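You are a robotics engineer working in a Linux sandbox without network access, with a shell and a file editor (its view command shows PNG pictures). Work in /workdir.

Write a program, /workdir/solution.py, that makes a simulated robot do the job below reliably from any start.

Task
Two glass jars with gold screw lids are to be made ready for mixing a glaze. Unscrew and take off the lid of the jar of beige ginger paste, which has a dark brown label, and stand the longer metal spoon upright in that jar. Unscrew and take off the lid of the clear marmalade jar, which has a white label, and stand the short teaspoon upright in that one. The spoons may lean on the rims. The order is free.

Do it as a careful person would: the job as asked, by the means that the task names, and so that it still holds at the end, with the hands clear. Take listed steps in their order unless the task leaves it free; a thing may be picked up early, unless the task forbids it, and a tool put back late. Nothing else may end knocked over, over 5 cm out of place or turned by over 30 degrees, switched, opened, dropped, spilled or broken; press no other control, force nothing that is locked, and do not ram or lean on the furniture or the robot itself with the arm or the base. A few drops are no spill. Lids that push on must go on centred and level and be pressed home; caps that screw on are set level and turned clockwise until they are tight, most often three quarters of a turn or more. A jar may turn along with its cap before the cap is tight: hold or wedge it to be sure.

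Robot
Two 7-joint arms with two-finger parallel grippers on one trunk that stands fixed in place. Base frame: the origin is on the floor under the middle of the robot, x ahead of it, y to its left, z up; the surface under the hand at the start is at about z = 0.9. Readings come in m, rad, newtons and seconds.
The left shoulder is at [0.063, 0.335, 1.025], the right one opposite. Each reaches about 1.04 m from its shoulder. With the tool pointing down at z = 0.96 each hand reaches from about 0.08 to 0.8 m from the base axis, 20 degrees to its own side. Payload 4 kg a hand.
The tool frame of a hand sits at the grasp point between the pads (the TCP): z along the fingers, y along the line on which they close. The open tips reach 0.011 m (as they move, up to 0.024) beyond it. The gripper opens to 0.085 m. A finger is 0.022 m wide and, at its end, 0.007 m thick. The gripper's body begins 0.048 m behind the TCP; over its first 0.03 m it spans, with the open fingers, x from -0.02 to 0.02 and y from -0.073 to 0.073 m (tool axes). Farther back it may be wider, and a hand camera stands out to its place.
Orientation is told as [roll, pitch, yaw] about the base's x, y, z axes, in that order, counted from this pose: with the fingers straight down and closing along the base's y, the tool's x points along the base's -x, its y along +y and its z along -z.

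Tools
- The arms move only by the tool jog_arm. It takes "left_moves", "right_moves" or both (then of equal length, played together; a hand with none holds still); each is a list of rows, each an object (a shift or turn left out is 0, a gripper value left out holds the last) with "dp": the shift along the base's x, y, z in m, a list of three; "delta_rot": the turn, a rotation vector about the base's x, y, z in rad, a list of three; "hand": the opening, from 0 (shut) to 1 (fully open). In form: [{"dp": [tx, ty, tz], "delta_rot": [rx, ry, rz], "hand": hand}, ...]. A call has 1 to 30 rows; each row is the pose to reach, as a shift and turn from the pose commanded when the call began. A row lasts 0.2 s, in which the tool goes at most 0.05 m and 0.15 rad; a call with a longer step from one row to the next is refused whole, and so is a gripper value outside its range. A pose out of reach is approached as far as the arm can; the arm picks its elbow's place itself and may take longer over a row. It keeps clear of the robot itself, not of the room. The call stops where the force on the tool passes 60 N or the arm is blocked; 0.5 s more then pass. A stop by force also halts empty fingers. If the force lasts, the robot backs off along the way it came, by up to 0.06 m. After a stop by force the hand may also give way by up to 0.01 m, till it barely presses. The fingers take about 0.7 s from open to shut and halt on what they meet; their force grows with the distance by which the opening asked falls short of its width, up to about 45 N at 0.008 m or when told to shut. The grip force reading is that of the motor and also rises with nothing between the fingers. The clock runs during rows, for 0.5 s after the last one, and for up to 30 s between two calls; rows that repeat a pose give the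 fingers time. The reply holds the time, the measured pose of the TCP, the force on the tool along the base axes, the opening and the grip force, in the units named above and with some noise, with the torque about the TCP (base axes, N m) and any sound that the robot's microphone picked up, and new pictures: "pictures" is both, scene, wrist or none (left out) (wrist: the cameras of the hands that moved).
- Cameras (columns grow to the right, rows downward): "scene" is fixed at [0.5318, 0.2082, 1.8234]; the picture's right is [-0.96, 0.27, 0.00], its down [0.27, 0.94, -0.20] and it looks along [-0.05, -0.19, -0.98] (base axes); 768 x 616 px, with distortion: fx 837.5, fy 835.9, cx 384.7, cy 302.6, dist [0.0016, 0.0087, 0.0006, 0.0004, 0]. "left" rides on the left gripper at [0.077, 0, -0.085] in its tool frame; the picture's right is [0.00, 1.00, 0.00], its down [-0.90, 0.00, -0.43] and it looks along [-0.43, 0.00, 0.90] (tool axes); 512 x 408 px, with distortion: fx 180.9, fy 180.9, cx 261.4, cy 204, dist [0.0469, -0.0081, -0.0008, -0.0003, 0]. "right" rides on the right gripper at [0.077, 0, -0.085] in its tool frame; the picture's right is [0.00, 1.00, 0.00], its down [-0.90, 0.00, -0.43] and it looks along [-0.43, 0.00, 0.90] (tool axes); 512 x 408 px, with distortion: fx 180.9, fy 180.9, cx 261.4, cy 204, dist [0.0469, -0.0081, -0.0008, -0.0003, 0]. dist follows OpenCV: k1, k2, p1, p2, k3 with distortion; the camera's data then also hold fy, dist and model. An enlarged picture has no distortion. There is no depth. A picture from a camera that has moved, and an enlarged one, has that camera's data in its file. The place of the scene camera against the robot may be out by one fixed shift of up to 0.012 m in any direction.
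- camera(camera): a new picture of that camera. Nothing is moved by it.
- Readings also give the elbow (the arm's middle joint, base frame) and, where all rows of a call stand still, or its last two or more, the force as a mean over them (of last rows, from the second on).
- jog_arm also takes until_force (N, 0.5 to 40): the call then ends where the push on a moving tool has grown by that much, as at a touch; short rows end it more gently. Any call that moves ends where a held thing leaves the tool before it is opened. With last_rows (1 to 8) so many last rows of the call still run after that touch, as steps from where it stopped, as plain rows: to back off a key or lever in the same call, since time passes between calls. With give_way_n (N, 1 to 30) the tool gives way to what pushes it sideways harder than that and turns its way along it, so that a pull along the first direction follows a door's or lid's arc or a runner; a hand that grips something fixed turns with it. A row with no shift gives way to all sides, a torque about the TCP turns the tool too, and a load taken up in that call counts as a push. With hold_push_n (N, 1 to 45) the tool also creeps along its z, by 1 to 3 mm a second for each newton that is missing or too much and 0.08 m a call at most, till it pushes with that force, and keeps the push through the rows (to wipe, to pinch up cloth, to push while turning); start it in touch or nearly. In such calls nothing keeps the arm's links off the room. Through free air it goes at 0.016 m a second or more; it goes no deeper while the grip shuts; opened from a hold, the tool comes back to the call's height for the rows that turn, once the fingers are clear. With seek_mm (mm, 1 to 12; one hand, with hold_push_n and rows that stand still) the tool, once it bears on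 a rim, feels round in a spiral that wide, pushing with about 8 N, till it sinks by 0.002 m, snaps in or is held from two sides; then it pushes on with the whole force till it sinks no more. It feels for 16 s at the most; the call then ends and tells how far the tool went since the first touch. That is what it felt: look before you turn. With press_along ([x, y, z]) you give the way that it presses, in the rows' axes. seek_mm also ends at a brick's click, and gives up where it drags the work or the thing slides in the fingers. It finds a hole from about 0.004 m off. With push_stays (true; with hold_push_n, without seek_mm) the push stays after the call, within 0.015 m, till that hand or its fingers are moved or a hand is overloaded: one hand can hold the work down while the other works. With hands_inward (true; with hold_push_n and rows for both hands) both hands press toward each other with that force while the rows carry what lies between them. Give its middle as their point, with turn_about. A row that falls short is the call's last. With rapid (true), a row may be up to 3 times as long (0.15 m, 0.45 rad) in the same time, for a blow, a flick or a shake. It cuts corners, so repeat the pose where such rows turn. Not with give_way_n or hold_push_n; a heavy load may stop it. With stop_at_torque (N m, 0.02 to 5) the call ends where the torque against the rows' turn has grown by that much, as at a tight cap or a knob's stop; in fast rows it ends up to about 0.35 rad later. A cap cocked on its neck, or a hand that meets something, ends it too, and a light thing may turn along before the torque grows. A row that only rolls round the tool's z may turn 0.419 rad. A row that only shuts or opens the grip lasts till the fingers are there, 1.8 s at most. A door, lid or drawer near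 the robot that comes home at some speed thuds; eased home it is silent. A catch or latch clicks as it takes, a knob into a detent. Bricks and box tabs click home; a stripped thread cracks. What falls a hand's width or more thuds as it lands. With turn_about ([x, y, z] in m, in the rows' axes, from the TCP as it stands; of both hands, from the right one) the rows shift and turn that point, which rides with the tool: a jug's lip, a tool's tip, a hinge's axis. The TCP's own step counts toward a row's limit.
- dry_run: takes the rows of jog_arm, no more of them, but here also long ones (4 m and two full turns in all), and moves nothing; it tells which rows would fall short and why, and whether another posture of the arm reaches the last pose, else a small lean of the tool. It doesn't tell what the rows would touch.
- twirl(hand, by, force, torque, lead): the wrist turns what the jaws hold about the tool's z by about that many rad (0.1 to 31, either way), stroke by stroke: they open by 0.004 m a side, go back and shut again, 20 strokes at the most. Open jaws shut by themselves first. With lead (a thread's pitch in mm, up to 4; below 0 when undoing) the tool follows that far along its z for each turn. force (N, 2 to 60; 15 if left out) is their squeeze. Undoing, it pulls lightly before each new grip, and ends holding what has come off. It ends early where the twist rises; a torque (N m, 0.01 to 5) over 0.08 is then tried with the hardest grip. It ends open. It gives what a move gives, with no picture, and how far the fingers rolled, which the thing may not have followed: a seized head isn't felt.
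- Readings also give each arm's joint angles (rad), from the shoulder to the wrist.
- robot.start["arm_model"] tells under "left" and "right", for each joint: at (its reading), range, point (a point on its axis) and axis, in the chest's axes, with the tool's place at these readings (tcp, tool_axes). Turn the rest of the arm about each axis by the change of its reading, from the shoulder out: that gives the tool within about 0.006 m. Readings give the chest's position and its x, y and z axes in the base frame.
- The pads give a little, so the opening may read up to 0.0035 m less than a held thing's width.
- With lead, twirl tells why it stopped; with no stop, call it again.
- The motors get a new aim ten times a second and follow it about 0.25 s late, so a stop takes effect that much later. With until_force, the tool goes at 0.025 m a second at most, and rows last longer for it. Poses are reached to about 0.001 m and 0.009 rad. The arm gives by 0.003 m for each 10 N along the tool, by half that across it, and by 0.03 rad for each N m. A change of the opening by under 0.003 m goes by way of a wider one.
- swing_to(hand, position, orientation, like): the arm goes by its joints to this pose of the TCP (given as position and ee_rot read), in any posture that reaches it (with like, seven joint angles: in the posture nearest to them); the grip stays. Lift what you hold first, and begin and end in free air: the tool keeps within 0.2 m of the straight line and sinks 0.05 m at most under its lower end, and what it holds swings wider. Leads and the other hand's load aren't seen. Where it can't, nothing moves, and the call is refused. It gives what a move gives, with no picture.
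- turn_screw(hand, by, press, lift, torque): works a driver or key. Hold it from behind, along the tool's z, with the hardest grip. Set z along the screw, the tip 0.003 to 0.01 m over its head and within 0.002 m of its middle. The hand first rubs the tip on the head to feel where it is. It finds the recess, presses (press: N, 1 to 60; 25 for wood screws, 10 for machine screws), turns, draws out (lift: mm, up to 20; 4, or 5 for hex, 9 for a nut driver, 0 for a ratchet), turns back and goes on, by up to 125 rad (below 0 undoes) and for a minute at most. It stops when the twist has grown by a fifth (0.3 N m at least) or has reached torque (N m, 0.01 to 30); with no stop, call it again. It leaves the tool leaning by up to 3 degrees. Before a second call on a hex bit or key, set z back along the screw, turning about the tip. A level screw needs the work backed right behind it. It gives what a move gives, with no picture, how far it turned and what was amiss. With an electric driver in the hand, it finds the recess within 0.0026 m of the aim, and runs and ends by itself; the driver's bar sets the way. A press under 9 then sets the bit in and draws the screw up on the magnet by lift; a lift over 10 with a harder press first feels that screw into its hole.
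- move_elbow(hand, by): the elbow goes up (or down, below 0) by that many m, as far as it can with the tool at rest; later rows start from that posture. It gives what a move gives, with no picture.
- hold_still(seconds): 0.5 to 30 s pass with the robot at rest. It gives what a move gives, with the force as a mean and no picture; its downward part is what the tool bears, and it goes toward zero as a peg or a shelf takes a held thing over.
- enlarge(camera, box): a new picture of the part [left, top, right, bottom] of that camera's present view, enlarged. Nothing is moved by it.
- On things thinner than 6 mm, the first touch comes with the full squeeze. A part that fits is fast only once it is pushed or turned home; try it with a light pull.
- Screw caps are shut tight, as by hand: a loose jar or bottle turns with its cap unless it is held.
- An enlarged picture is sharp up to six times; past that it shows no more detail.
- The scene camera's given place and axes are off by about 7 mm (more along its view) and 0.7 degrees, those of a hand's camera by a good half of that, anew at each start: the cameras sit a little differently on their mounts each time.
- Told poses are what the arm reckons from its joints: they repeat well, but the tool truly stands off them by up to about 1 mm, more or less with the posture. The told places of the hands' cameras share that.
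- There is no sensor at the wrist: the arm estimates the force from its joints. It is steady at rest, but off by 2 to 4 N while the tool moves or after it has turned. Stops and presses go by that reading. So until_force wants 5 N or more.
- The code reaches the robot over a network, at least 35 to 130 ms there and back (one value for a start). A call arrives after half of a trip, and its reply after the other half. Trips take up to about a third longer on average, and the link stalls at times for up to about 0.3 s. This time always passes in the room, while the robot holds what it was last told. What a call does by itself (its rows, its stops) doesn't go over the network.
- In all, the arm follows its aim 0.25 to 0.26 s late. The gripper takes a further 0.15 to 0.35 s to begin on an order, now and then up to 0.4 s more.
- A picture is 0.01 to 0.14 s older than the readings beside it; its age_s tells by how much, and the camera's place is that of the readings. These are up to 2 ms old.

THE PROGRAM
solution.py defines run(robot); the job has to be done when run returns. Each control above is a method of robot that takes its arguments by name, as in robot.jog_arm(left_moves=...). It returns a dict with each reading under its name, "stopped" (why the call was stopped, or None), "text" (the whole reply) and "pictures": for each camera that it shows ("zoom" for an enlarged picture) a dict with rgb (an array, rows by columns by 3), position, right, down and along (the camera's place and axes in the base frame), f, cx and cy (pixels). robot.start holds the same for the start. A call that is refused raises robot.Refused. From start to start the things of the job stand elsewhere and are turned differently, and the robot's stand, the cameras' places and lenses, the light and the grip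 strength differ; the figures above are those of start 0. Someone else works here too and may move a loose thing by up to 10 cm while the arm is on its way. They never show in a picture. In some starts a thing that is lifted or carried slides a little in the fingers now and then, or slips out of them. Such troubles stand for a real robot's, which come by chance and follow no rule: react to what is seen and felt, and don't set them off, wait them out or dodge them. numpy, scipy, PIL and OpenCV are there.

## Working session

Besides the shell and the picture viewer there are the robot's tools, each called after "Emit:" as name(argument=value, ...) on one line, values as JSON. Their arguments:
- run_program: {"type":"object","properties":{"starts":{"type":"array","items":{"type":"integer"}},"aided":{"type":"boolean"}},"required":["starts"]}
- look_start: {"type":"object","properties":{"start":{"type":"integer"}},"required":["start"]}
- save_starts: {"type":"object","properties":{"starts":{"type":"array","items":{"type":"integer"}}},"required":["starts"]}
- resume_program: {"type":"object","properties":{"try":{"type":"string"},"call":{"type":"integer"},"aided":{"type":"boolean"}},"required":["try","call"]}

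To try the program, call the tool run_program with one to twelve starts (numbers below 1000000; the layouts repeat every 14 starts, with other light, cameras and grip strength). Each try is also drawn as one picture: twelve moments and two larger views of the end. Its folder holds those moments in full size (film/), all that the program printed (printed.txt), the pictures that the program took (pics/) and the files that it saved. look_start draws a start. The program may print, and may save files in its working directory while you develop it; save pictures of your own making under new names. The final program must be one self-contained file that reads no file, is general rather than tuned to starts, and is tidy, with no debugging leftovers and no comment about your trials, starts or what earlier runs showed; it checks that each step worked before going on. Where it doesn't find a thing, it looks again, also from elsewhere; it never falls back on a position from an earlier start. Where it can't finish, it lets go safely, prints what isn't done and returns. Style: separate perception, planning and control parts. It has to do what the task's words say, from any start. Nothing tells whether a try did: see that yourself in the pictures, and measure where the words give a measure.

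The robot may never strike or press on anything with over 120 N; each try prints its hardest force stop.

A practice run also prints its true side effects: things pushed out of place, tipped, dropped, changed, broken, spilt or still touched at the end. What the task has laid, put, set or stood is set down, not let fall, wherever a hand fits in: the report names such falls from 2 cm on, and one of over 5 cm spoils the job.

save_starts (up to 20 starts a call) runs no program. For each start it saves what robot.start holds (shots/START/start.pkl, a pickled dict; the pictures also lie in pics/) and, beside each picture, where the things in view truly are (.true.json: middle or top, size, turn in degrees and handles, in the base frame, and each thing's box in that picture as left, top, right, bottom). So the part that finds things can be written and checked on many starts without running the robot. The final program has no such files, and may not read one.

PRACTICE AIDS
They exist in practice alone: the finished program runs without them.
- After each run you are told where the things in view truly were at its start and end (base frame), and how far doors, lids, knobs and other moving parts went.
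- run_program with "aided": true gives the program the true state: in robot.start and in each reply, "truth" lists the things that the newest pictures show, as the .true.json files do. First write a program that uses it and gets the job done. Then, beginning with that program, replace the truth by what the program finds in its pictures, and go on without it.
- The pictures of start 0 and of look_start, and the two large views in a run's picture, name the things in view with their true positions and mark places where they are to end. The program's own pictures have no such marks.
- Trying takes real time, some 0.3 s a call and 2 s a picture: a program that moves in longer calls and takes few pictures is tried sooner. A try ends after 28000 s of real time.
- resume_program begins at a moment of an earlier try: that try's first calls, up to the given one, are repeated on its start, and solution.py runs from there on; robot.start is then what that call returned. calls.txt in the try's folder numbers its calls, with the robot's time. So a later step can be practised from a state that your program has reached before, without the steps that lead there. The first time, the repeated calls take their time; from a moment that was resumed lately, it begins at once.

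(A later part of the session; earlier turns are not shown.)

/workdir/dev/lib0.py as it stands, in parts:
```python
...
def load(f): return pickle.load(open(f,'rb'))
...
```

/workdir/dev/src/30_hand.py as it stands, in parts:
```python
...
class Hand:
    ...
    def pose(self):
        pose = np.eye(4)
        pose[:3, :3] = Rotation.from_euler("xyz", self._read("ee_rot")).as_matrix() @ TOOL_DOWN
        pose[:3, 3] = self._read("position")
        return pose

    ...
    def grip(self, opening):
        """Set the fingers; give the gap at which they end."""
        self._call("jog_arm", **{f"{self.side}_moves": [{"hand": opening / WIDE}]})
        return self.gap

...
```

```bash
cd /workdir && ls -la . dev dev/src dev/exp runs && cat dev/build.sh && cat dev/src/*.py
```

```text
.:
total 52
drwxr-xr-x  8 agent agent  4096 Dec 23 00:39 .
drwxr-xr-x 22 root  root   4096 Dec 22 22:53 ..
drwxr-xr-x  2 agent agent  4096 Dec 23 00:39 __pycache__
drwxr-xr-x  5 agent agent  4096 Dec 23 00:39 dev
drwxr-xr-x  2 agent agent  4096 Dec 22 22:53 pics
drwxr-xr-x 15 agent agent  4096 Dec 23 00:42 runs
drwxr-xr-x 22 agent agent  4096 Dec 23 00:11 shots
-rw-r--r--  1 agent agent 15455 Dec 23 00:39 solution.py
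drwxr-xr-x  3 agent agent  4096 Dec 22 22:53 start0

dev:
total 15536
drwxr-xr-x 5 agent agent    4096 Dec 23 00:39 .
drwxr-xr-x 8 agent agent    4096 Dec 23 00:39 ..
drwxr-xr-x 2 agent agent    4096 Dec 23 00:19 __pycache__
-rwxr-xr-x 1 agent agent     299 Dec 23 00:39 build.sh
drwxr-xr-x 2 agent agent    4096 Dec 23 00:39 exp
-rw-r--r-- 1 agent agent    4401 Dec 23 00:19 lib0.py
-rw-r--r-- 1 agent agent 2852214 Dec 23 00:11 m0.png
-rw-r--r-- 1 agent agent 2924680 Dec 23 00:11 m1.png
-rw-r--r-- 1 agent agent 2945257 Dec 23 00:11 m2.png
-rw-r--r-- 1 agent agent 2878309 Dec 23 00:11 m3.png
-rw-r--r-- 1 agent agent     434 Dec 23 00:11 mont.py
-rw-r--r-- 1 agent agent 1399862 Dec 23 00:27 pts.pkl
-rw-r--r-- 1 agent agent   12323 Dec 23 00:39 sol.py
drwxr-xr-x 2 agent agent    4096 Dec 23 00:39 src
-rw-r--r-- 1 agent agent    3465 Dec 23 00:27 stereo0.py
-rw-r--r-- 1 agent agent 1036574 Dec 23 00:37 v.png
-rw-r--r-- 1 agent agent 1794375 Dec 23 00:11 w.png

dev/exp:
total 12
drwxr-xr-x 2 agent agent 4096 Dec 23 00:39 .
drwxr-xr-x 5 agent agent 4096 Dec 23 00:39 ..
-rw-r--r-- 1 agent agent 3132 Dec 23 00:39 slip.py

dev/src:
total 24
drwxr-xr-x 2 agent agent 4096 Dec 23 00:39 .
drwxr-xr-x 5 agent agent 4096 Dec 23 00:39 ..
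-rw-r--r-- 1 agent agent 3805 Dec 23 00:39 00_head.py
-rw-r--r-- 1 agent agent 4683 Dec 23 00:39 20_arm.py
-rw-r--r-- 1 agent agent 3835 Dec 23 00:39 30_hand.py

runs:
total 60
drwxr-xr-x 15 agent agent 4096 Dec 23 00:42 .
drwxr-xr-x  8 agent agent 4096 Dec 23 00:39 ..
drwxr-xr-x  4 agent agent 4096 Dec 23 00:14 002_start0
drwxr-xr-x  4 agent agent 4096 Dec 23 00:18 003_start0
drwxr-xr-x  4 agent agent 4096 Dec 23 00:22 004_start0
drwxr-xr-x  4 agent agent 4096 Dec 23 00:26 005_start1
drwxr-xr-x  4 agent agent 4096 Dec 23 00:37 006_start0
drwxr-xr-x  4 agent agent 4096 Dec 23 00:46 007_start0
drwxr-xr-x  4 agent agent 4096 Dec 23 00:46 007_start1
drwxr-xr-x  4 agent agent 4096 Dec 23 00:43 007_start11
drwxr-xr-x  4 agent agent 4096 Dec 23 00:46 007_start2
drwxr-xr-x  4 agent agent 4096 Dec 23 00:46 007_start4
drwxr-xr-x  4 agent agent 4096 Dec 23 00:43 007_start5
drwxr-xr-x  4 agent agent 4096 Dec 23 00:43 007_start6
drwxr-xr-x  4 agent agent 4096 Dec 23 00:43 007_start9
#!/bin/bash
# build.sh            -> final program;   build.sh exp/foo.py -> library parts + experiment
cd /workdir/dev
if [ -z "$1" ]; then cat src/*.py > ../solution.py; else cat src/*.py "$1" > ../solution.py; fi
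cat src/*.py > sol.py
python3 -m py_compile ../solution.py && wc -l ../solution.py
"""Unscrew the lids of two jars and stand a spoon in each.

Parts: facts and geometry, perception, planning, control, and the job itself.
Lengths are in metres, angles in radians, poses are 4 x 4 matrices in the base frame.
"""
import itertools
from dataclasses import dataclass

import cv2
import numpy as np
from scipy import ndimage, optimize
from scipy.spatial import ConvexHull, cKDTree
from scipy.spatial.transform import Rotation

# ======================================================================================
# Facts and geometry
# ======================================================================================

COUNTER = 0.9                       # height of the work surface
UP = np.array([0.0, 0.0, 1.0])
TOOL_DOWN = np.diag([-1.0, 1.0, -1.0])   # tool axes at roll = pitch = yaw = 0
WIDE = 0.085                        # full opening of a gripper
PAD_HALF_WIDTH = 0.011
SIDES = ("left", "right")


class Setback(Exception):
    """A step did not work out; it may be tried again after a new look."""


def heading(angle):
    """Level unit vector at this angle from the base's x."""
    return np.array([np.cos(angle), np.sin(angle), 0.0])


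def at_height(place, z):
    return np.array([place[0], place[1], z])


def make_pose(position, fingers, camera_side):
    """Tool pose whose z is along `fingers` and whose x leans to `camera_side`."""
    z = fingers / np.linalg.norm(fingers)
    x = camera_side - z * (camera_side @ z)
    x = x / np.linalg.norm(x)
    pose = np.eye(4)
    pose[:3] = np.column_stack([x, np.cross(z, x), z, position])
    return pose


def leaning_pose(position, toward, tilt, camera_above=True):
    """Tool pose with the wrist leaning by `tilt` from the vertical to the heading `toward`."""
    out = heading(toward)
    upper_side = UP * np.sin(tilt) - out * np.cos(tilt)
    return make_pose(position, -UP * np.cos(tilt) - out * np.sin(tilt),
                     upper_side if camera_above else -upper_side)


def shifted(pose, shift):
    moved = pose.copy()
    moved[:3, 3] += shift
    return moved


def backed(pose, distance):
    """The pose drawn back along its own fingers."""
    return shifted(pose, -distance * pose[:3, 2])


def turned(pose, rotation_vector, centre):
    turn = np.eye(4)
    turn[:3, :3] = Rotation.from_rotvec(rotation_vector).as_matrix()
    turn[:3, 3] = centre - turn[:3, :3] @ centre
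    return turn @ pose


def transform(pose, points):
    """Points (n, 3) of a frame, in the base frame, for one pose or a stack of them."""
    return points @ np.swapaxes(pose[..., :3, :3], -1, -2) + pose[..., None, :3, 3]


def tip_reach(opening):
    """How far the fingertips stand out beyond the TCP; the fingers swing on links."""
    return np.sqrt(0.0572 ** 2 - (opening / 2 - 0.0052) ** 2) - 0.033


def finger_balls(opening):
    """Balls (x, y, z, radius; tool frame) that cover the fingers and the palm."""
    tip, pad = tip_reach(opening), opening / 2
    one = [(pad + 0.004, tip - 0.009, 0.011), (pad + 0.006, tip - 0.027, 0.012),
           (pad + 0.014, tip - 0.052, 0.017), (0.6 * pad + 0.004, -0.052, 0.017),
           (0.5 * pad + 0.036, -0.062, 0.017), (0.2 * pad + 0.046, -0.085, 0.017),
           (0.017, -0.076, 0.027)]
    return np.array([(0.0, sign * y, z, r) for y, z, r in one for sign in (-1, 1)])


WRIST_BALLS = np.array(
    [(0, 0, z, 0.041) for z in (-0.125, -0.155, -0.185, -0.215)] + [(0, 0, -0.25, 0.048)]
    + [(-0.037, y, z, 0.018) for y in (-0.009, 0.009) for z in (-0.096, -0.113)]    # cable box
    + [(0.081, 0, -0.1, 0.021), (0.055, 0, -0.116, 0.012)]                          # camera
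    + [(x, y, -0.151, 0.019) for x in (0.04, 0.06) for y in (-0.032, 0, 0.032)])    # sensor bar


def hand_balls(opening):
    return np.vstack([finger_balls(opening), WRIST_BALLS])


# ======================================================================================
# Planning
# ======================================================================================

class Arm:
    """Kinematics of one arm, for many postures at once."""

    ELBOW_UP = np.array([0.0, 0.5, 0.0, 1.5, 0.0, 1.1, 0.0])
    LIMIT_MARGIN = 0.12

    def __init__(self, start, side):
        model = start["arm_model"][side]
        chest = np.eye(4)
        chest[:3] = np.column_stack([*start["chest axes"], start["chest position"]])
        self.zero = np.array(model["at"])
        self.low, self.high = np.array(model["range"]).T
        self.points = transform(chest, np.array(model["point"]))
        self.axes = np.array(model["axis"]) @ chest[:3, :3].T
        self.axes /= np.linalg.norm(self.axes, axis=1, keepdims=True)
        x, _, z = np.array(model["tool_axes"])
        self.tool = chest @ make_pose(model["tcp"], z, x)
        self.shoulder = self.points[1]

    def forward(self, joints):
        """Tool poses, and a point on and the direction of each joint's axis."""
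        frame = np.tile(np.eye(4), (len(joints), 1, 1))
        points, axes = [], []
        for point, axis, angle in zip(self.points, self.axes, (joints - self.zero).T):
            points.append(frame[:, :3, :3] @ point + frame[:, :3, 3])
            axes.append(frame[:, :3, :3] @ axis)
            skew = np.cross(np.eye(3), axis)
            step = np.tile(np.eye(4), (len(joints), 1, 1))
            step[:, :3, :3] += (np.sin(angle)[:, None, None] * skew
                                + (1 - np.cos(angle))[:, None, None] * (skew @ skew))
            step[:, :3, 3] = point - step[:, :3, :3] @ point
            frame = frame @ step
        return frame @ self.tool, np.stack(points, 1), np.stack(axes, 1)

    def _converge(self, poses, joints, rounds, elbow_pull):
        for done in range(rounds):
            tool, points, axes = self.forward(joints)
            turn = Rotation.from_matrix(poses[:, :3, :3] @ np.swapaxes(tool[:, :3, :3], 1, 2))
            error = np.hstack([poses[:, :3, 3] - tool[:, :3, 3], 0.3 * turn.as_rotvec()])
            jacobian = np.concatenate([np.cross(axes, tool[:, None, :3, 3] - points), 0.3 * axes], 2)
            inverse = jacobian @ np.linalg.inv(np.swapaxes(jacobian, 1, 2) @ jacobian + 4e-4 * np.eye(6))
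            pull = np.zeros_like(joints)
            pull[:, 2] = -elbow_pull * joints[:, 2] * (done < rounds - 6)
            miss = error - np.einsum("nji,nj->ni", jacobian, pull)
            step = pull + np.einsum("nji,ni->nj", inverse, miss)
            joints = joints + step / np.maximum(1, np.abs(step).max(1, keepdims=True) / 0.35)
            joints[:, :6] = np.clip(joints[:, :6], self.low[:6], self.high[:6])
        return joints, np.linalg.norm(error, axis=1) < 0.002

    def solve(self, paths, seed=None):
        """Postures (n, k, 7) that follow n paths of k poses, and which paths can be followed.

        Without a seed posture, each path is begun with the elbow up."""
        joints = np.tile(self.ELBOW_UP if seed is None else seed, (len(paths), 1))
        joints, able = self._converge(paths[:, 0], joints, 30, 0.3 if seed is None else 0.0)
        if seed is None:
            joints[:, 6] = (joints[:, 6] + np.pi) % (2 * np.pi) - np.pi
        postures = [joints]
        for index in range(1, paths.shape[1]):
            joints, reached = self._converge(paths[:, index], joints, 10, 0.0)
            able &= reached
            postures.append(joints)
        postures = np.stack(postures, 1)
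        return postures, able & (self.slack(postures) > self.LIMIT_MARGIN)

    def slack(self, postures):
        """Least distance from a joint limit or a stretched elbow along each path."""
        room = np.minimum(postures - self.low, self.high - postures)
        room[..., 3] = np.minimum(room[..., 3], postures[..., 3] - 0.25)
        return room.min((-1, -2))

    def balls(self, joints, tool_balls):
        """Centres (n, m, 3) and radii (m) of balls that cover the arm and what is on its tool."""
        tool, points, axes = self.forward(joints)
        shoulder, elbow, wrist = points[:, 1], points[:, 3], points[:, 5]
        links = [shoulder + (elbow - shoulder) * share for share in (0.4, 0.6, 0.8)]
        links += [elbow + (wrist - elbow) * share for share in (0.0, 0.2, 0.4, 0.6, 0.8)]
        links += [wrist + axes[:, 5] * side for side in (-0.03, 0.03)]
        radii = [0.06] * 3 + [0.08, 0.065, 0.055, 0.055, 0.06] + [0.05] * 2
        return (np.concatenate([transform(tool, tool_balls[:, :3]), np.stack(links, 1)], 1),
                np.concatenate([tool_balls[:, 3], radii]))


# ======================================================================================
# Control
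# ======================================================================================

class Hand:
    """One arm with its gripper and camera."""

    def __init__(self, robot, side, readings):
        self.robot, self.side, self.readings = robot, side, readings
        self.arm = Arm(robot.start, side)
        self.aim = self.pose                # the commanded pose, from which rows are counted
        self.mount_error = np.zeros(3)      # true less told place of the camera, tool frame

    @property
    def pose(self):
        pose = np.eye(4)
        pose[:3, :3] = Rotation.from_euler("xyz", self._read("ee_rot")).as_matrix() @ TOOL_DOWN
        pose[:3, 3] = self._read("position")
        return pose

    @property
    def joints(self):
        return self._read("joint angles")

    @property
    def gap(self):
        return float(self._read("finger_gap"))

    @property
    def force(self):
        return self._read("ft_force")

    def _read(self, name):
        return np.array(self.readings[f"{self.side}_{name}"])

    def _call(self, control, **arguments):
        try:
            reply = getattr(self.robot, control)(**arguments)
        except self.robot.Refused as refusal:
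            raise Setback(f"{control} was refused: {refusal}") from None
        self.readings.update(reply)
        return reply

    def _arrived(self, goal, reply):
        """Note the new commanded pose; tell whether the call ran to its goal."""
        miss = np.linalg.inv(goal) @ self.pose
        arrived = (not reply["stopped"] and np.linalg.norm(miss[:3, 3]) < 0.012
                   and Rotation.from_matrix(miss[:3, :3]).magnitude() < 0.08)
        self.aim = goal if arrived else self.pose
        return arrived

    def move(self, goal, speed=0.15, until_force=None):
        """Go straight to a pose; tell whether the tool got there."""
        shift = goal[:3, 3] - self.aim[:3, 3]
        turn = Rotation.from_matrix(goal[:3, :3] @ self.aim[:3, :3].T).as_rotvec()
        count = int(np.ceil(max(np.linalg.norm(shift) / (0.2 * speed), np.linalg.norm(turn) / 0.12, 1)))
        if count > 30:
            halfway = shifted(turned(self.aim, turn / 2, self.aim[:3, 3]), shift / 2)
            return self.move(halfway, speed, until_force) and self.move(goal, speed, until_force)
        rows = [{"dp": list(shift * share), "delta_rot": list(turn * share)}
                for share in np.arange(1, count + 1) / count]
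        guard = {} if until_force is None else {"until_force": until_force}
        return self._arrived(goal, self._call("jog_arm", **{f"{self.side}_moves": rows}, **guard))

    def swing(self, joints):
        """Go by the joints to a posture, in legs short enough to keep to the straight way."""
        start = self.joints
        legs = int(np.ceil(max(np.abs(joints - start)[:6].max() / 0.8, 1)))
        for posture in np.linspace(start, joints, legs + 1)[1:]:
            goal = self.arm.forward(posture[None])[0][0]
            angles = Rotation.from_matrix(goal[:3, :3] @ TOOL_DOWN).as_euler("xyz")
            reply = self._call("swing_to", hand=self.side, position=list(goal[:3, 3]),
                               orientation=list(angles), like=list(posture))
            if not self._arrived(goal, reply):
                return False
        return True

    def grip(self, opening):
        """Set the fingers; give the gap at which they end."""
        self._call("jog_arm", **{f"{self.side}_moves": [{"hand": opening / WIDE}]})
        return self.gap

    def picture(self, box=None):
        if box is None:
            return self._call("camera", camera=self.side)["pictures"][self.side]
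        return self._call("enlarge", camera=self.side, box=box)["pictures"]["zoom"]
```

```bash
cd /workdir && cat dev/stereo0.py && cat dev/lib0.py && cat dev/exp/slip.py
```

```text
import sys,time; sys.path.insert(0,'/workdir/dev')
from lib0 import *
class View:
    def __init__(s,pic):
        s.o=np.array(pic['position']); s.R=np.array([pic['right'],pic['down'],pic['along']])
        s.K=np.array([[pic['f'],0,pic['cx']],[0,pic.get('fy',pic['f']),pic['cy']],[0,0,1]])
        s.rgb=cv2.undistort(pic['rgb'],s.K,np.array(pic['dist'])) if 'dist' in pic else pic['rgb']
        s.gray=cv2.GaussianBlur(cv2.cvtColor(s.rgb,cv2.COLOR_RGB2GRAY).astype('f4'),(0,0),0.6)
def handmask(vs):
    m=np.max([v.gray for v in vs],0)<75
    m=cv2.morphologyEx(m.astype('u1'),cv2.MORPH_CLOSE,np.ones((9,9)))
    n,l=cv2.connectedComponents(m); keep=np.isin(l,[k for k in np.unique(l[-12]) if k])
    return cv2.dilate(keep.astype('u1'),np.ones((13,13)))>0
def sweep(ref,src,free,n=110,near=0.16,far=1.1,win=5):
    H,W=ref.gray.shape; box=lambda a:cv2.blur(a,(win,win))
    a=ref.gray; ma=box(a); va=box(a*a)-ma*ma
    g=cv2.Canny(cv2.GaussianBlur(ref.rgb,(0,0),0.7),25,50,L2gradient=True)>0
    vv,uu=np.nonzero(g&free)
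    inv=np.linspace(1/far,1/near,n); S=np.zeros((n,len(src),len(uu)),'f4')
    for j,s in enumerate(src):
        A=s.K@s.R@ref.R.T@np.linalg.inv(ref.K); t=s.K@s.R@(ref.o-s.o)
        img=np.where(free,s.gray,np.nan).astype('f4')
        for i,w in enumerate(inv):
            Hm=A.copy(); Hm[:,2]+=t*w
            b=cv2.warpPerspective(s.gray,Hm,(W,H),flags=cv2.INTER_LINEAR|cv2.WARP_INVERSE_MAP)
            p=Hm@np.array([uu,vv,np.ones_like(uu)]); x=np.rint(p[0]/p[2]).astype(int); y=np.rint(p[1]/p[2]).astype(int)
            ok=free[np.clip(y,0,H-1),np.clip(x,0,W-1)]
            mb=box(b)[vv,uu]; vb=box(b*b)[vv,uu]-mb*mb; c=box(a*b)[vv,uu]-ma[vv,uu]*mb
            S[i,j]=np.where(ok,c/np.sqrt((va[vv,uu]+4)*(vb+4)),np.nan)
    cnt=np.isfinite(S).sum(1); sc=np.nansum(np.maximum(S,0),1)/np.maximum(cnt,len(src)*0.7)
    k=sc.argmax(0); idx=np.arange(len(uu)); best=sc[k,idx]
    far_=np.abs(np.arange(n)[:,None]-k)>4; second=np.where(far_,sc,0).max(0)
    kk=np.clip(k,1,n-2); l,c,r=sc[kk-1,idx],sc[kk,idx],sc[kk+1,idx]; d=0.5*(l-r)/np.minimum(l-2*c+r,-1e-6)
    w=inv[kk]+np.clip(d,-1,1)*(inv[1]-inv[0])
    ok=(best>0.6)&(best-second>0.08)&(k==kk)
    rays=(np.linalg.inv(ref.K)@np.array([uu,vv,np.ones_like(uu)])).T@ref.R
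    return (ref.o+rays/w[:,None])[ok]
def draw(P,f,x0=0.2,x1=1.1,y0=-0.6,y1=0.5,s=0.0012):
    im=np.zeros((int((x1-x0)/s),int((y1-y0)/s),3),'u1'); P=P[np.argsort(P[:,2])]
    col=cv2.applyColorMap(np.clip((P[:,2]-0.88)/0.27*255,0,255).astype('u1')[:,None],cv2.COLORMAP_TURBO)[:,0]
    for p,c in zip(P,col):
        if p[2]>0.88: cv2.circle(im,(int((y1-p[1])/s),int((x1-p[0])/s)),1,tuple(map(int,c)),-1)
    return im
if __name__=='__main__':
    out=[]
    for h in 'rl':
        vs=[View(load(f'runs/005_start1/{h}{i}.pkl')['pic']) for i in range(10)]
        free=~handmask(vs); free[:4]=free[-4:]=False; free[:,:4]=free[:,-4:]=False
        t=time.time()
        for i in (1,3,5,7,9):
            src=sorted([v for v in vs if v is not vs[i]],key=lambda v:np.linalg.norm(v.o-vs[i].o))[:5]
            out.append(sweep(vs[i],src,free))
        print(time.time()-t,[len(o) for o in out])
    pickle.dump(out,open('dev/pts.pkl','wb'))
    from scipy.spatial import cKDTree
    keep=[]
    for i,P in enumerate(out):
        n=sum(cKDTree(Q).query(P)[0]<0.005 for j,Q in enumerate(out) if j!=i); keep.append(P[n>=2])
    cv2.imwrite('dev/v.png',np.hstack([draw(np.vstack(out),0),draw(np.vstack(keep),0)]))
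import numpy as np, pickle, cv2
from scipy.spatial.transform import Rotation as Rot
R0=np.diag([-1.,1,-1])
def rpy2R(r): return Rot.from_euler('xyz',r).as_matrix()@R0
def R2rpy(R): return Rot.from_matrix(R@R0).as_euler('xyz')
def frame(z,x):
    z=np.array(z,float); z/=np.linalg.norm(z); x=np.array(x,float); x-=z*(x@z); x/=np.linalg.norm(x)
    return np.c_[x,np.cross(z,x),z]
class Kin:
    def __init__(s,start,side):
        m=start['arm_model'][side]; s.at=np.array(m['at']); s.rng=np.array(m['range'])
        c=np.array(start['chest position']); s.pt=np.array(m['point'])+c; s.ax=np.array(m['axis']); s.ax/=np.linalg.norm(s.ax,axis=1)[:,None]
        s.tcp=np.array(m['tcp'])+c; s.R=np.array(m['tool_axes']).T
    def fk(s,q):
        R=np.eye(3); t=np.zeros(3); P=[];A=[]
        for i in range(7):
            P.append(R@s.pt[i]+t); A.append(R@s.ax[i])
            Ri=Rot.from_rotvec(s.ax[i]*(q[i]-s.at[i])).as_matrix()
            t=t+R@(s.pt[i]-Ri@s.pt[i]); R=R@Ri
        return R@s.tcp+t,R@s.R,np.array(P),np.array(A)
    def ik(s,p,R,q,n=100):
        q=np.array(q,float)
        for _ in range(n):
            pp,RR,P,A=s.fk(q); e=np.r_[p-pp,0.3*Rot.from_matrix(R@RR.T).as_rotvec()]
            if np.linalg.norm(e)<1e-4: break
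            J=np.r_[np.cross(A,pp-P).T,0.3*A.T]
            dq=J.T@np.linalg.solve(J@J.T+1e-3*np.eye(6),e)
            q=np.clip(q+dq*min(1,0.4/np.abs(dq).max()),s.rng[:,0],s.rng[:,1])
        return q,np.linalg.norm(e)
class Bot:
    def __init__(s,robot): s.r=robot; s.last=robot.start; s.n=0
    def pose(s,h): return np.array(s.last[h+'_position']),rpy2R(s.last[h+'_ee_rot'])
    def q(s,h): return np.array(s.last[h+'_joint angles'])
    def call(s,name,**k):
        r=getattr(s.r,name)(**k)
        if 'left_position' in r or 'right_position' in r: s.last={**s.last,**r}
        return r
    def rows(s,h,p,R,step=0.04,rstep=0.12,hand=None):
        p0,Rc=s.pose(h); dp=np.array(p)-p0; rv=Rot.from_matrix(R@Rc.T).as_rotvec()
        n=int(max(1,np.ceil(np.linalg.norm(dp)/step),np.ceil(np.linalg.norm(rv)/rstep)))
        rows=[dict(dp=list(dp*(i+1)/n),delta_rot=list(rv*(i+1)/n)) for i in range(n)]
        if hand is not None:
            for r in rows: r['hand']=hand
        return rows
    def move(s,h,p=None,R=None,step=0.04,rstep=0.12,hand=None,**k):
        if p is None: p=s.pose(h)[0]
        if R is None: R=s.pose(h)[1]
        while True:
            rows=s.rows(h,p,R,step,rstep,hand)
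            r=s.call('jog_arm',**{h+'_moves':rows[:30]},**k)
            if r['stopped'] or len(rows)<=30: break
        pp,RR=s.pose(h)
        print('move',h,np.round(p,3),'err',np.round(pp-p,4),round(Rot.from_matrix(R@RR.T).magnitude(),3),'q',np.round(s.q(h),2),'elb',s.last[h+'_elbow'],'F',s.last[h+'_ft_force'],r['stopped'])
        return r
    def grip(s,h,w):
        r=s.call('jog_arm',**{h+'_moves':[dict(hand=float(np.clip(w/0.085,0,1)))]})
        print('grip',h,w,'gap',r[h+'_finger_gap'],r[h+'_gripper_force'],'F',r[h+'_ft_force'],r['stopped']); return r
    def swing(s,h,p,R,like=None):
        k={} if like is None else dict(like=list(map(float,like)))
        r=s.call('swing_to',hand=h,position=list(map(float,p)),orientation=list(map(float,R2rpy(R))),**k)
        print('swing',h,np.round(p,3),'q',np.round(s.q(h),2),'elb',s.last[h+'_elbow'],r['stopped']); return r
    def shot(s,cam,tag,box=None):
        r=s.r.camera(camera=cam) if box is None else s.r.enlarge(camera=cam,box=box)
        p=list(r['pictures'].values())[0]
        pickle.dump(dict(pic=p,read={k:v for k,v in s.last.items() if k not in('pictures',)},truth=r.get('truth')),open(f'{tag}.pkl','wb'))
        return p
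def project(pic,P):
    d=P-np.array(pic['position']); z=d@np.array(pic['along']); x=d@np.array(pic['right'])/z; y=d@np.array(pic['down'])/z
    if 'dist' in pic:
        k1,k2,p1,p2,k3=pic['dist']; r2=x*x+y*y; k=1+k1*r2+k2*r2*r2+k3*r2**3
        x,y=x*k+2*p1*x*y+p2*(r2+2*x*x),y*k+p1*(r2+2*y*y)+2*p2*x*y
    return pic['f']*x+pic['cx'],pic.get('fy',pic['f'])*y+pic['cy']
def ortho(pic,P):
    u,v=project(pic,P); return cv2.remap(pic['rgb'][...,::-1].copy(),u.astype('f4'),v.astype('f4'),cv2.INTER_LINEAR)
def load(f): return pickle.load(open(f,'rb'))
def az(a): return np.array([np.cos(a),np.sin(a),0])
UP=np.array([0,0,1.])
def tr(r,*names): return [(t['name'],t['centre'],t['yaw'],t['tilt']) for t in r.get('truth',[]) if t['name'] in names]
import pickle
def T(h,name):
    for t in h.readings.get('truth',[]):
        if t['name']==name: return t
def go(h,pose):
    q,ok=h.arm.solve(pose[None,None])
    return ok[0] and h.swing(q[0,0]) and h.move(pose)
def rel(h,name,tag):
    t=T(h,name); c=np.array(t['centre']); P=h.pose
    print(' ',tag,round(h.readings['time']),'rel',(P[:3,:3].T@(c-P[:3,3])*1000).round(0),'yaw',t['yaw'],'tilt',t['tilt'],'z',c[2],'gap',h.gap,(h.readings['stopped'] or '')[:60],[l for l in h.readings['text'].split('\n') if 'sound' in l or 'mic' in l])
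def run(robot):
    rd=dict(robot.start); L,R=Hand(robot,'left',rd),Hand(robot,'right',rd)
    T0={t['name']:t for t in rd['truth']}
    R.move(shifted(R.aim,UP*(1.24-R.aim[2,3]))); go(R,leaning_pose(np.array([.38,-.35,1.24]),np.pi,0.3))
    L.move(shifted(L.aim,UP*(1.24-L.aim[2,3]))); go(L,leaning_pose(np.array([.38,.2,1.2]),np.pi,0.3)); L.picture()
    for name,length,s_grip in(('teaspoon',0.14,0.11),('spoon',0.189,0.139)):
        t=T0[name]
        for tries in range(2):
            c=np.array(t['centre']); s=heading(np.radians(t['yaw']))
            g=c+s*(length/2-s_grip); g[2]=COUNTER+tip_reach(0.008)+0.0005
            for side in(-s,s):
                P=make_pose(g,-UP,side); q,ok=L.arm.solve(np.array([[backed(P,0.1),P]]))
                if ok[0]: break
            if not ok[0]: print(name,'unreachable'); break
            L.swing(q[0,0]); L.move(backed(P,0.1)); L.grip(0.03); L.picture()
            t2=T(L,name) or t
            if np.linalg.norm(np.array(t2['centre'])-c)>0.005: print(name,'MOVED at hover',c,t2['centre'],t['yaw'],t2['yaw']); t=t2; continue
            L.move(backed(P,0.01)); 
            t2=T(L,name) or t
            if np.linalg.norm(np.array(t2['centre'])-c)>0.005: print(name,'MOVED at descent',c,t2['centre'],t['yaw'],t2['yaw']); t=t2; L.move(backed(P,0.1)); continue
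            L.move(P,speed=0.02); L.grip(0); print(name,'z',L.pose[2,3],L.force); rel(L,name,'grip')
            ok=L.move(shifted(P,UP*0.03),speed=0.05); rel(L,name,'lift')
            H=shifted(P,UP*0.2)
            for tag,G in(('up',H),('side',shifted(H,[-0.05,0.1,0])),('roll',turned(shifted(H,[-0.05,0.1,0]),np.cross(UP,s)*0.5,H[:3,3])),('back',H),('down',shifted(P,UP*0.003))):
                if not ok: break
                ok=L.move(G); rel(L,name,tag)
            L.grip(0.03); L.move(backed(P,0.25)); L.picture(); print('  end',T(L,name)); break
    go(L,leaning_pose(np.array([.38,.35,1.24]),np.pi,0.3))
    name='orange marmalade jar'; c=np.array(T0[name]['centre']); P=leaning_pose(at_height(c,1.01),np.pi,0.0)
    go(R,backed(P,0.15)); R.picture(); t2=T(R,name); 
    if np.linalg.norm(np.array(t2['centre'])-c)>0.005: print(name,'MOVED',c,t2['centre']); c=np.array(t2['centre']); P=leaning_pose(at_height(c,1.01),np.pi,0.0); R.move(backed(P,0.15))
    R.move(P); R.grip(0); rel(R,name,'grip')
    for tag,G in(('lift',shifted(P,UP*0.008)),('side',shifted(P,[0,0.04,0.008])),('back',shifted(P,UP*0.008)),('up',shifted(P,UP*0.03)),('down',P)):
        ok=R.move(G,speed=0.05); rel(R,name,tag)
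        if not ok: break
    R.grip(WIDE); R.move(backed(P,0.15))
```

View /workdir/start0/pics/000_scene.png

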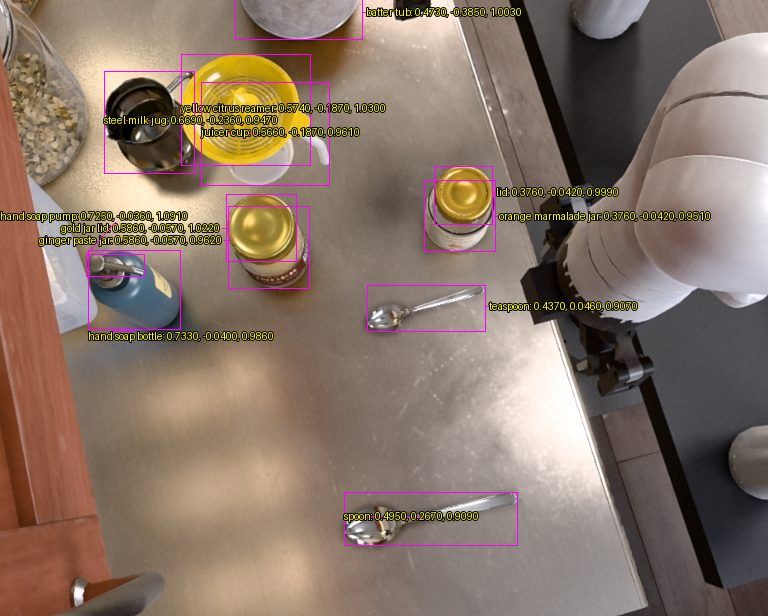

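```bash
cd /workdir
python3 - <<'E'
import json,glob,numpy as np
for s in range(14):
    f=sorted(glob.glob(f'shots/{s}/**/*.true.json',recursive=True))
    T={}
    for g in f:
        d=json.load(open(g))
        d=d if isinstance(d,list) else d.get('things',d)
        for t in d: T[t['name']]=t
    o=np.array(T['batter tub']['centre'][:2])-(.473,-.385) if 'batter tub' in T else None
    def p(n):
        t=T.get(n); return '-' if t is None else '(%.3f,%.3f,%4.0f)'%(t['centre'][0],t['centre'][1],t['yaw'])
    print(s,None if o is None else o.round(3),'G',p('ginger paste jar'),'M',p('orange marmalade jar'),'S',p('spoon'),'T',p('teaspoon'))
print(list(T))
print(T['spoon'])
E
```

```text
0 [0. 0.] G (0.586,-0.057, 157) M (0.376,-0.042, 160) S (0.495,0.267,  -5) T (0.437,0.046,   2)
1 [0.05 0.  ] G (0.744,-0.103, -70) M (0.422,-0.082,  33) S (0.550,0.153, 178) T (0.568,0.024, -21)
2 [ 0.05 -0.05] G (0.744,-0.153, -70) M (0.433,-0.218, 129) S (0.406,0.197,-110) T (0.536,-0.071,  29)
3 [0. 0.] G (0.694,-0.103, -70) M (0.329,-0.215,  83) S (0.712,0.122,  81) T (0.563,-0.004, -16)
4 [-0.05 -0.05] G (0.644,-0.153, -70) M (0.393,-0.177, -85) S (0.486,0.121,  98) T (0.443,-0.071,  23)
5 [0. 0.] G (0.542,-0.012,-166) M (0.400,-0.106,  48) S (0.587,0.201, 112) T (0.454,0.204,  55)
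6 [ 0.   -0.05] G (0.673,0.009, 105) M (0.346,-0.189,  30) S (0.498,0.280, 113) T (0.353,-0.002, 126)
7 [0.05 0.  ] G (0.658,-0.061,  60) M (0.459,-0.174,  72) S (0.717,0.102,-154) T (0.539,0.220,-169)
8 [0.05 0.  ] G (0.661,-0.023, -16) M (0.381,-0.188, 106) S (0.560,0.195, -86) T (0.681,0.144, -75)
9 [ 0.   -0.05] G (0.624,-0.104, 114) M (0.419,-0.099,  69) S (0.412,0.002,-179) T (0.329,0.137, -64)
10 [0.05 0.  ] G (0.809,0.107,-152) M (0.421,-0.122,  -1) S (0.665,0.225,  78) T (0.583,-0.048,   4)
11 [0.05 0.05] G (0.627,0.020, 114) M (0.478,-0.148, -20) S (0.555,0.286, 112) T (0.429,0.218,  48)
12 [ 0.   -0.05] G (0.653,0.048,  39) M (0.535,-0.020, -61) S (0.431,0.231, 156) T (0.321,-0.031,  97)
13 [0.05 0.  ] G (0.669,-0.018,-154) M (0.396,-0.213, -81) S (0.507,0.151, -22) T (0.450,0.007, -52)
['ginger paste jar', 'spoon', 'ginger jar', 'orange marmalade jar', 'teaspoon', 'jam jar', 'lid', 'batter tub lid', 'batter tub', 'yellow citrus reamer', 'juicer cup', 'gold jar lid', 'steel milk jug', 'hand soap pump', 'spare tub lid', 'spare tub']
{'name': 'spoon', 'centre': [0.507, 0.151, 0.909], 'size': [0.189, 0.039, 0.018], 'yaw': -22.0, 'tilt': 0, 'foot_top_z': [0.9, 0.918], 'handles': [[0.482, 0.161, 0.908]], 'box': [334, 354, 415, 368]}
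```

```bash
cd /workdir && python3 - <<'E'
import pickle,numpy as np,cv2,glob
for s in range(0,20):
    d=pickle.load(open(f'shots/{s}/start.pkl','rb'))
    print(s,d['left_position'],d['left_ee_rot'],round(d['left_joint angles'][6],2),d['right_position'],round(d['right_joint angles'][6],2))
ims=[]
for s in (0,3,7,12):
    d=pickle.load(open(f'shots/{s}/start.pkl','rb'))
    ims.append(np.vstack([d['pictures'][k]['rgb'] for k in ('left','right')]))
cv2.imwrite('dev/v.png',np.hstack(ims[:3])[...,::-1])
print(glob.glob('runs/00[234]_start0/*.pkl'))
E
```

```text
0 [0.3549, 0.1248, 1.1951] [0.0, 0.0, 0.0] 2.53 [0.4056, -0.2168, 1.1645] 2.59
1 [0.345, 0.1497, 1.179] [-0.002, 0.0, 0.0] 2.58 [0.3934, -0.2379, 1.135] 2.31
2 [0.3694, 0.0694, 1.1343] [0.002, 0.002, -0.002] 2.44 [0.3772, -0.2629, 1.1799] 2.52
3 [0.3719, 0.0572, 1.1871] [0.0, 0.0, 0.0] 2.43 [0.3833, -0.254, 1.1684] 2.78
4 [0.37, 0.0687, 1.1348] [0.0, 0.0, 0.0] 2.44 [0.3182, -0.1997, 1.1978] 2.68
5 [0.3562, 0.121, 1.1582] [0.0, 0.0, 0.0] 2.52 [0.3534, -0.1295, 1.2205] 2.53
6 [0.3558, 0.1239, 1.2195] [0.002, 0.0, 0.003] 2.51 [0.3919, -0.2408, 1.1858] 2.58
7 [0.365, 0.0912, 1.1358] [0.0, 0.0, 0.0] 2.48 [0.3181, -0.2022, 1.2225] 2.58
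8 [0.3655, 0.0887, 1.1361] [0.0, 0.0, 0.0] 2.48 [0.405, -0.2179, 1.136] 2.58
9 [0.3691, 0.0732, 1.1359] [0.0, 0.0, 0.0] 2.44 [0.3936, -0.2389, 1.1362] 2.59
10 [0.3971, 0.2312, 1.1603] [0.0, 0.0, -0.002] 2.77 [0.346, -0.1478, 1.21] 2.58
11 [0.3472, 0.1445, 1.1747] [0.0, 0.0, 0.0] 2.57 [0.4319, -0.1592, 1.1364] 2.57
12 [0.3885, 0.2463, 1.1814] [0.0, 0.002, 0.0] 2.87 [0.3479, -0.1436, 1.1943] 2.56
13 [0.3708, 0.0622, 1.1361] [0.0, 0.0, 0.0] 2.36 [0.3868, -0.2492, 1.1362] 2.31
14 [0.3394, 0.1609, 1.1869] [0.0, 0.004, 0.004] 2.6 [0.3537, -0.1287, 1.1779] 2.54
15 [0.3645, 0.0902, 1.1359] [0.0, 0.0, -0.003] 2.45 [0.4009, -0.2265, 1.1348] 2.39
16 [0.3702, 0.0666, 1.1349] [0.0, 0.0, 0.0] 2.4 [0.3535, -0.2937, 1.1942] 2.43
17 [0.3671, 0.0827, 1.1352] [0.0, 0.0, 0.0] 2.44 [0.3612, -0.2848, 1.159] 2.28
18 [0.3728, 0.0471, 1.2351] [0.002, 0.002, -0.002] 2.38 [0.3693, -0.274, 1.1674] 2.6
19 [0.4029, 0.2219, 1.1359] [-0.002, -0.002, 0.0] 2.4 [0.4363, -0.1455, 1.1364] 2.53
['runs/002_start0/a2.pkl', 'runs/002_start0/a3.pkl', 'runs/002_start0/a4.pkl', 'runs/002_start0/a1.pkl', 'runs/002_start0/a7.pkl', 'runs/002_start0/a6.pkl', 'runs/002_start0/a0.pkl', 'runs/002_start0/a5.pkl', 'runs/003_start0/a2.pkl', 'runs/003_start0/a3.pkl', 'runs/003_start0/a4.pkl', 'runs/003_start0/a1.pkl', 'runs/003_start0/a7.pkl', 'runs/003_start0/a6.pkl', 'runs/003_start0/a0.pkl', 'runs/003_start0/a5.pkl', 'runs/004_start0/open_gold jar lid.pkl', 'runs/004_start0/open_lid.pkl', 'runs/004_start0/top_spoon.pkl', 'runs/004_start0/side_spoon.pkl', 'runs/004_start0/mouth_lid.pkl', 'runs/004_start0/mouth_gold jar lid.pkl', 'runs/004_start0/top_teaspoon.pkl']
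```

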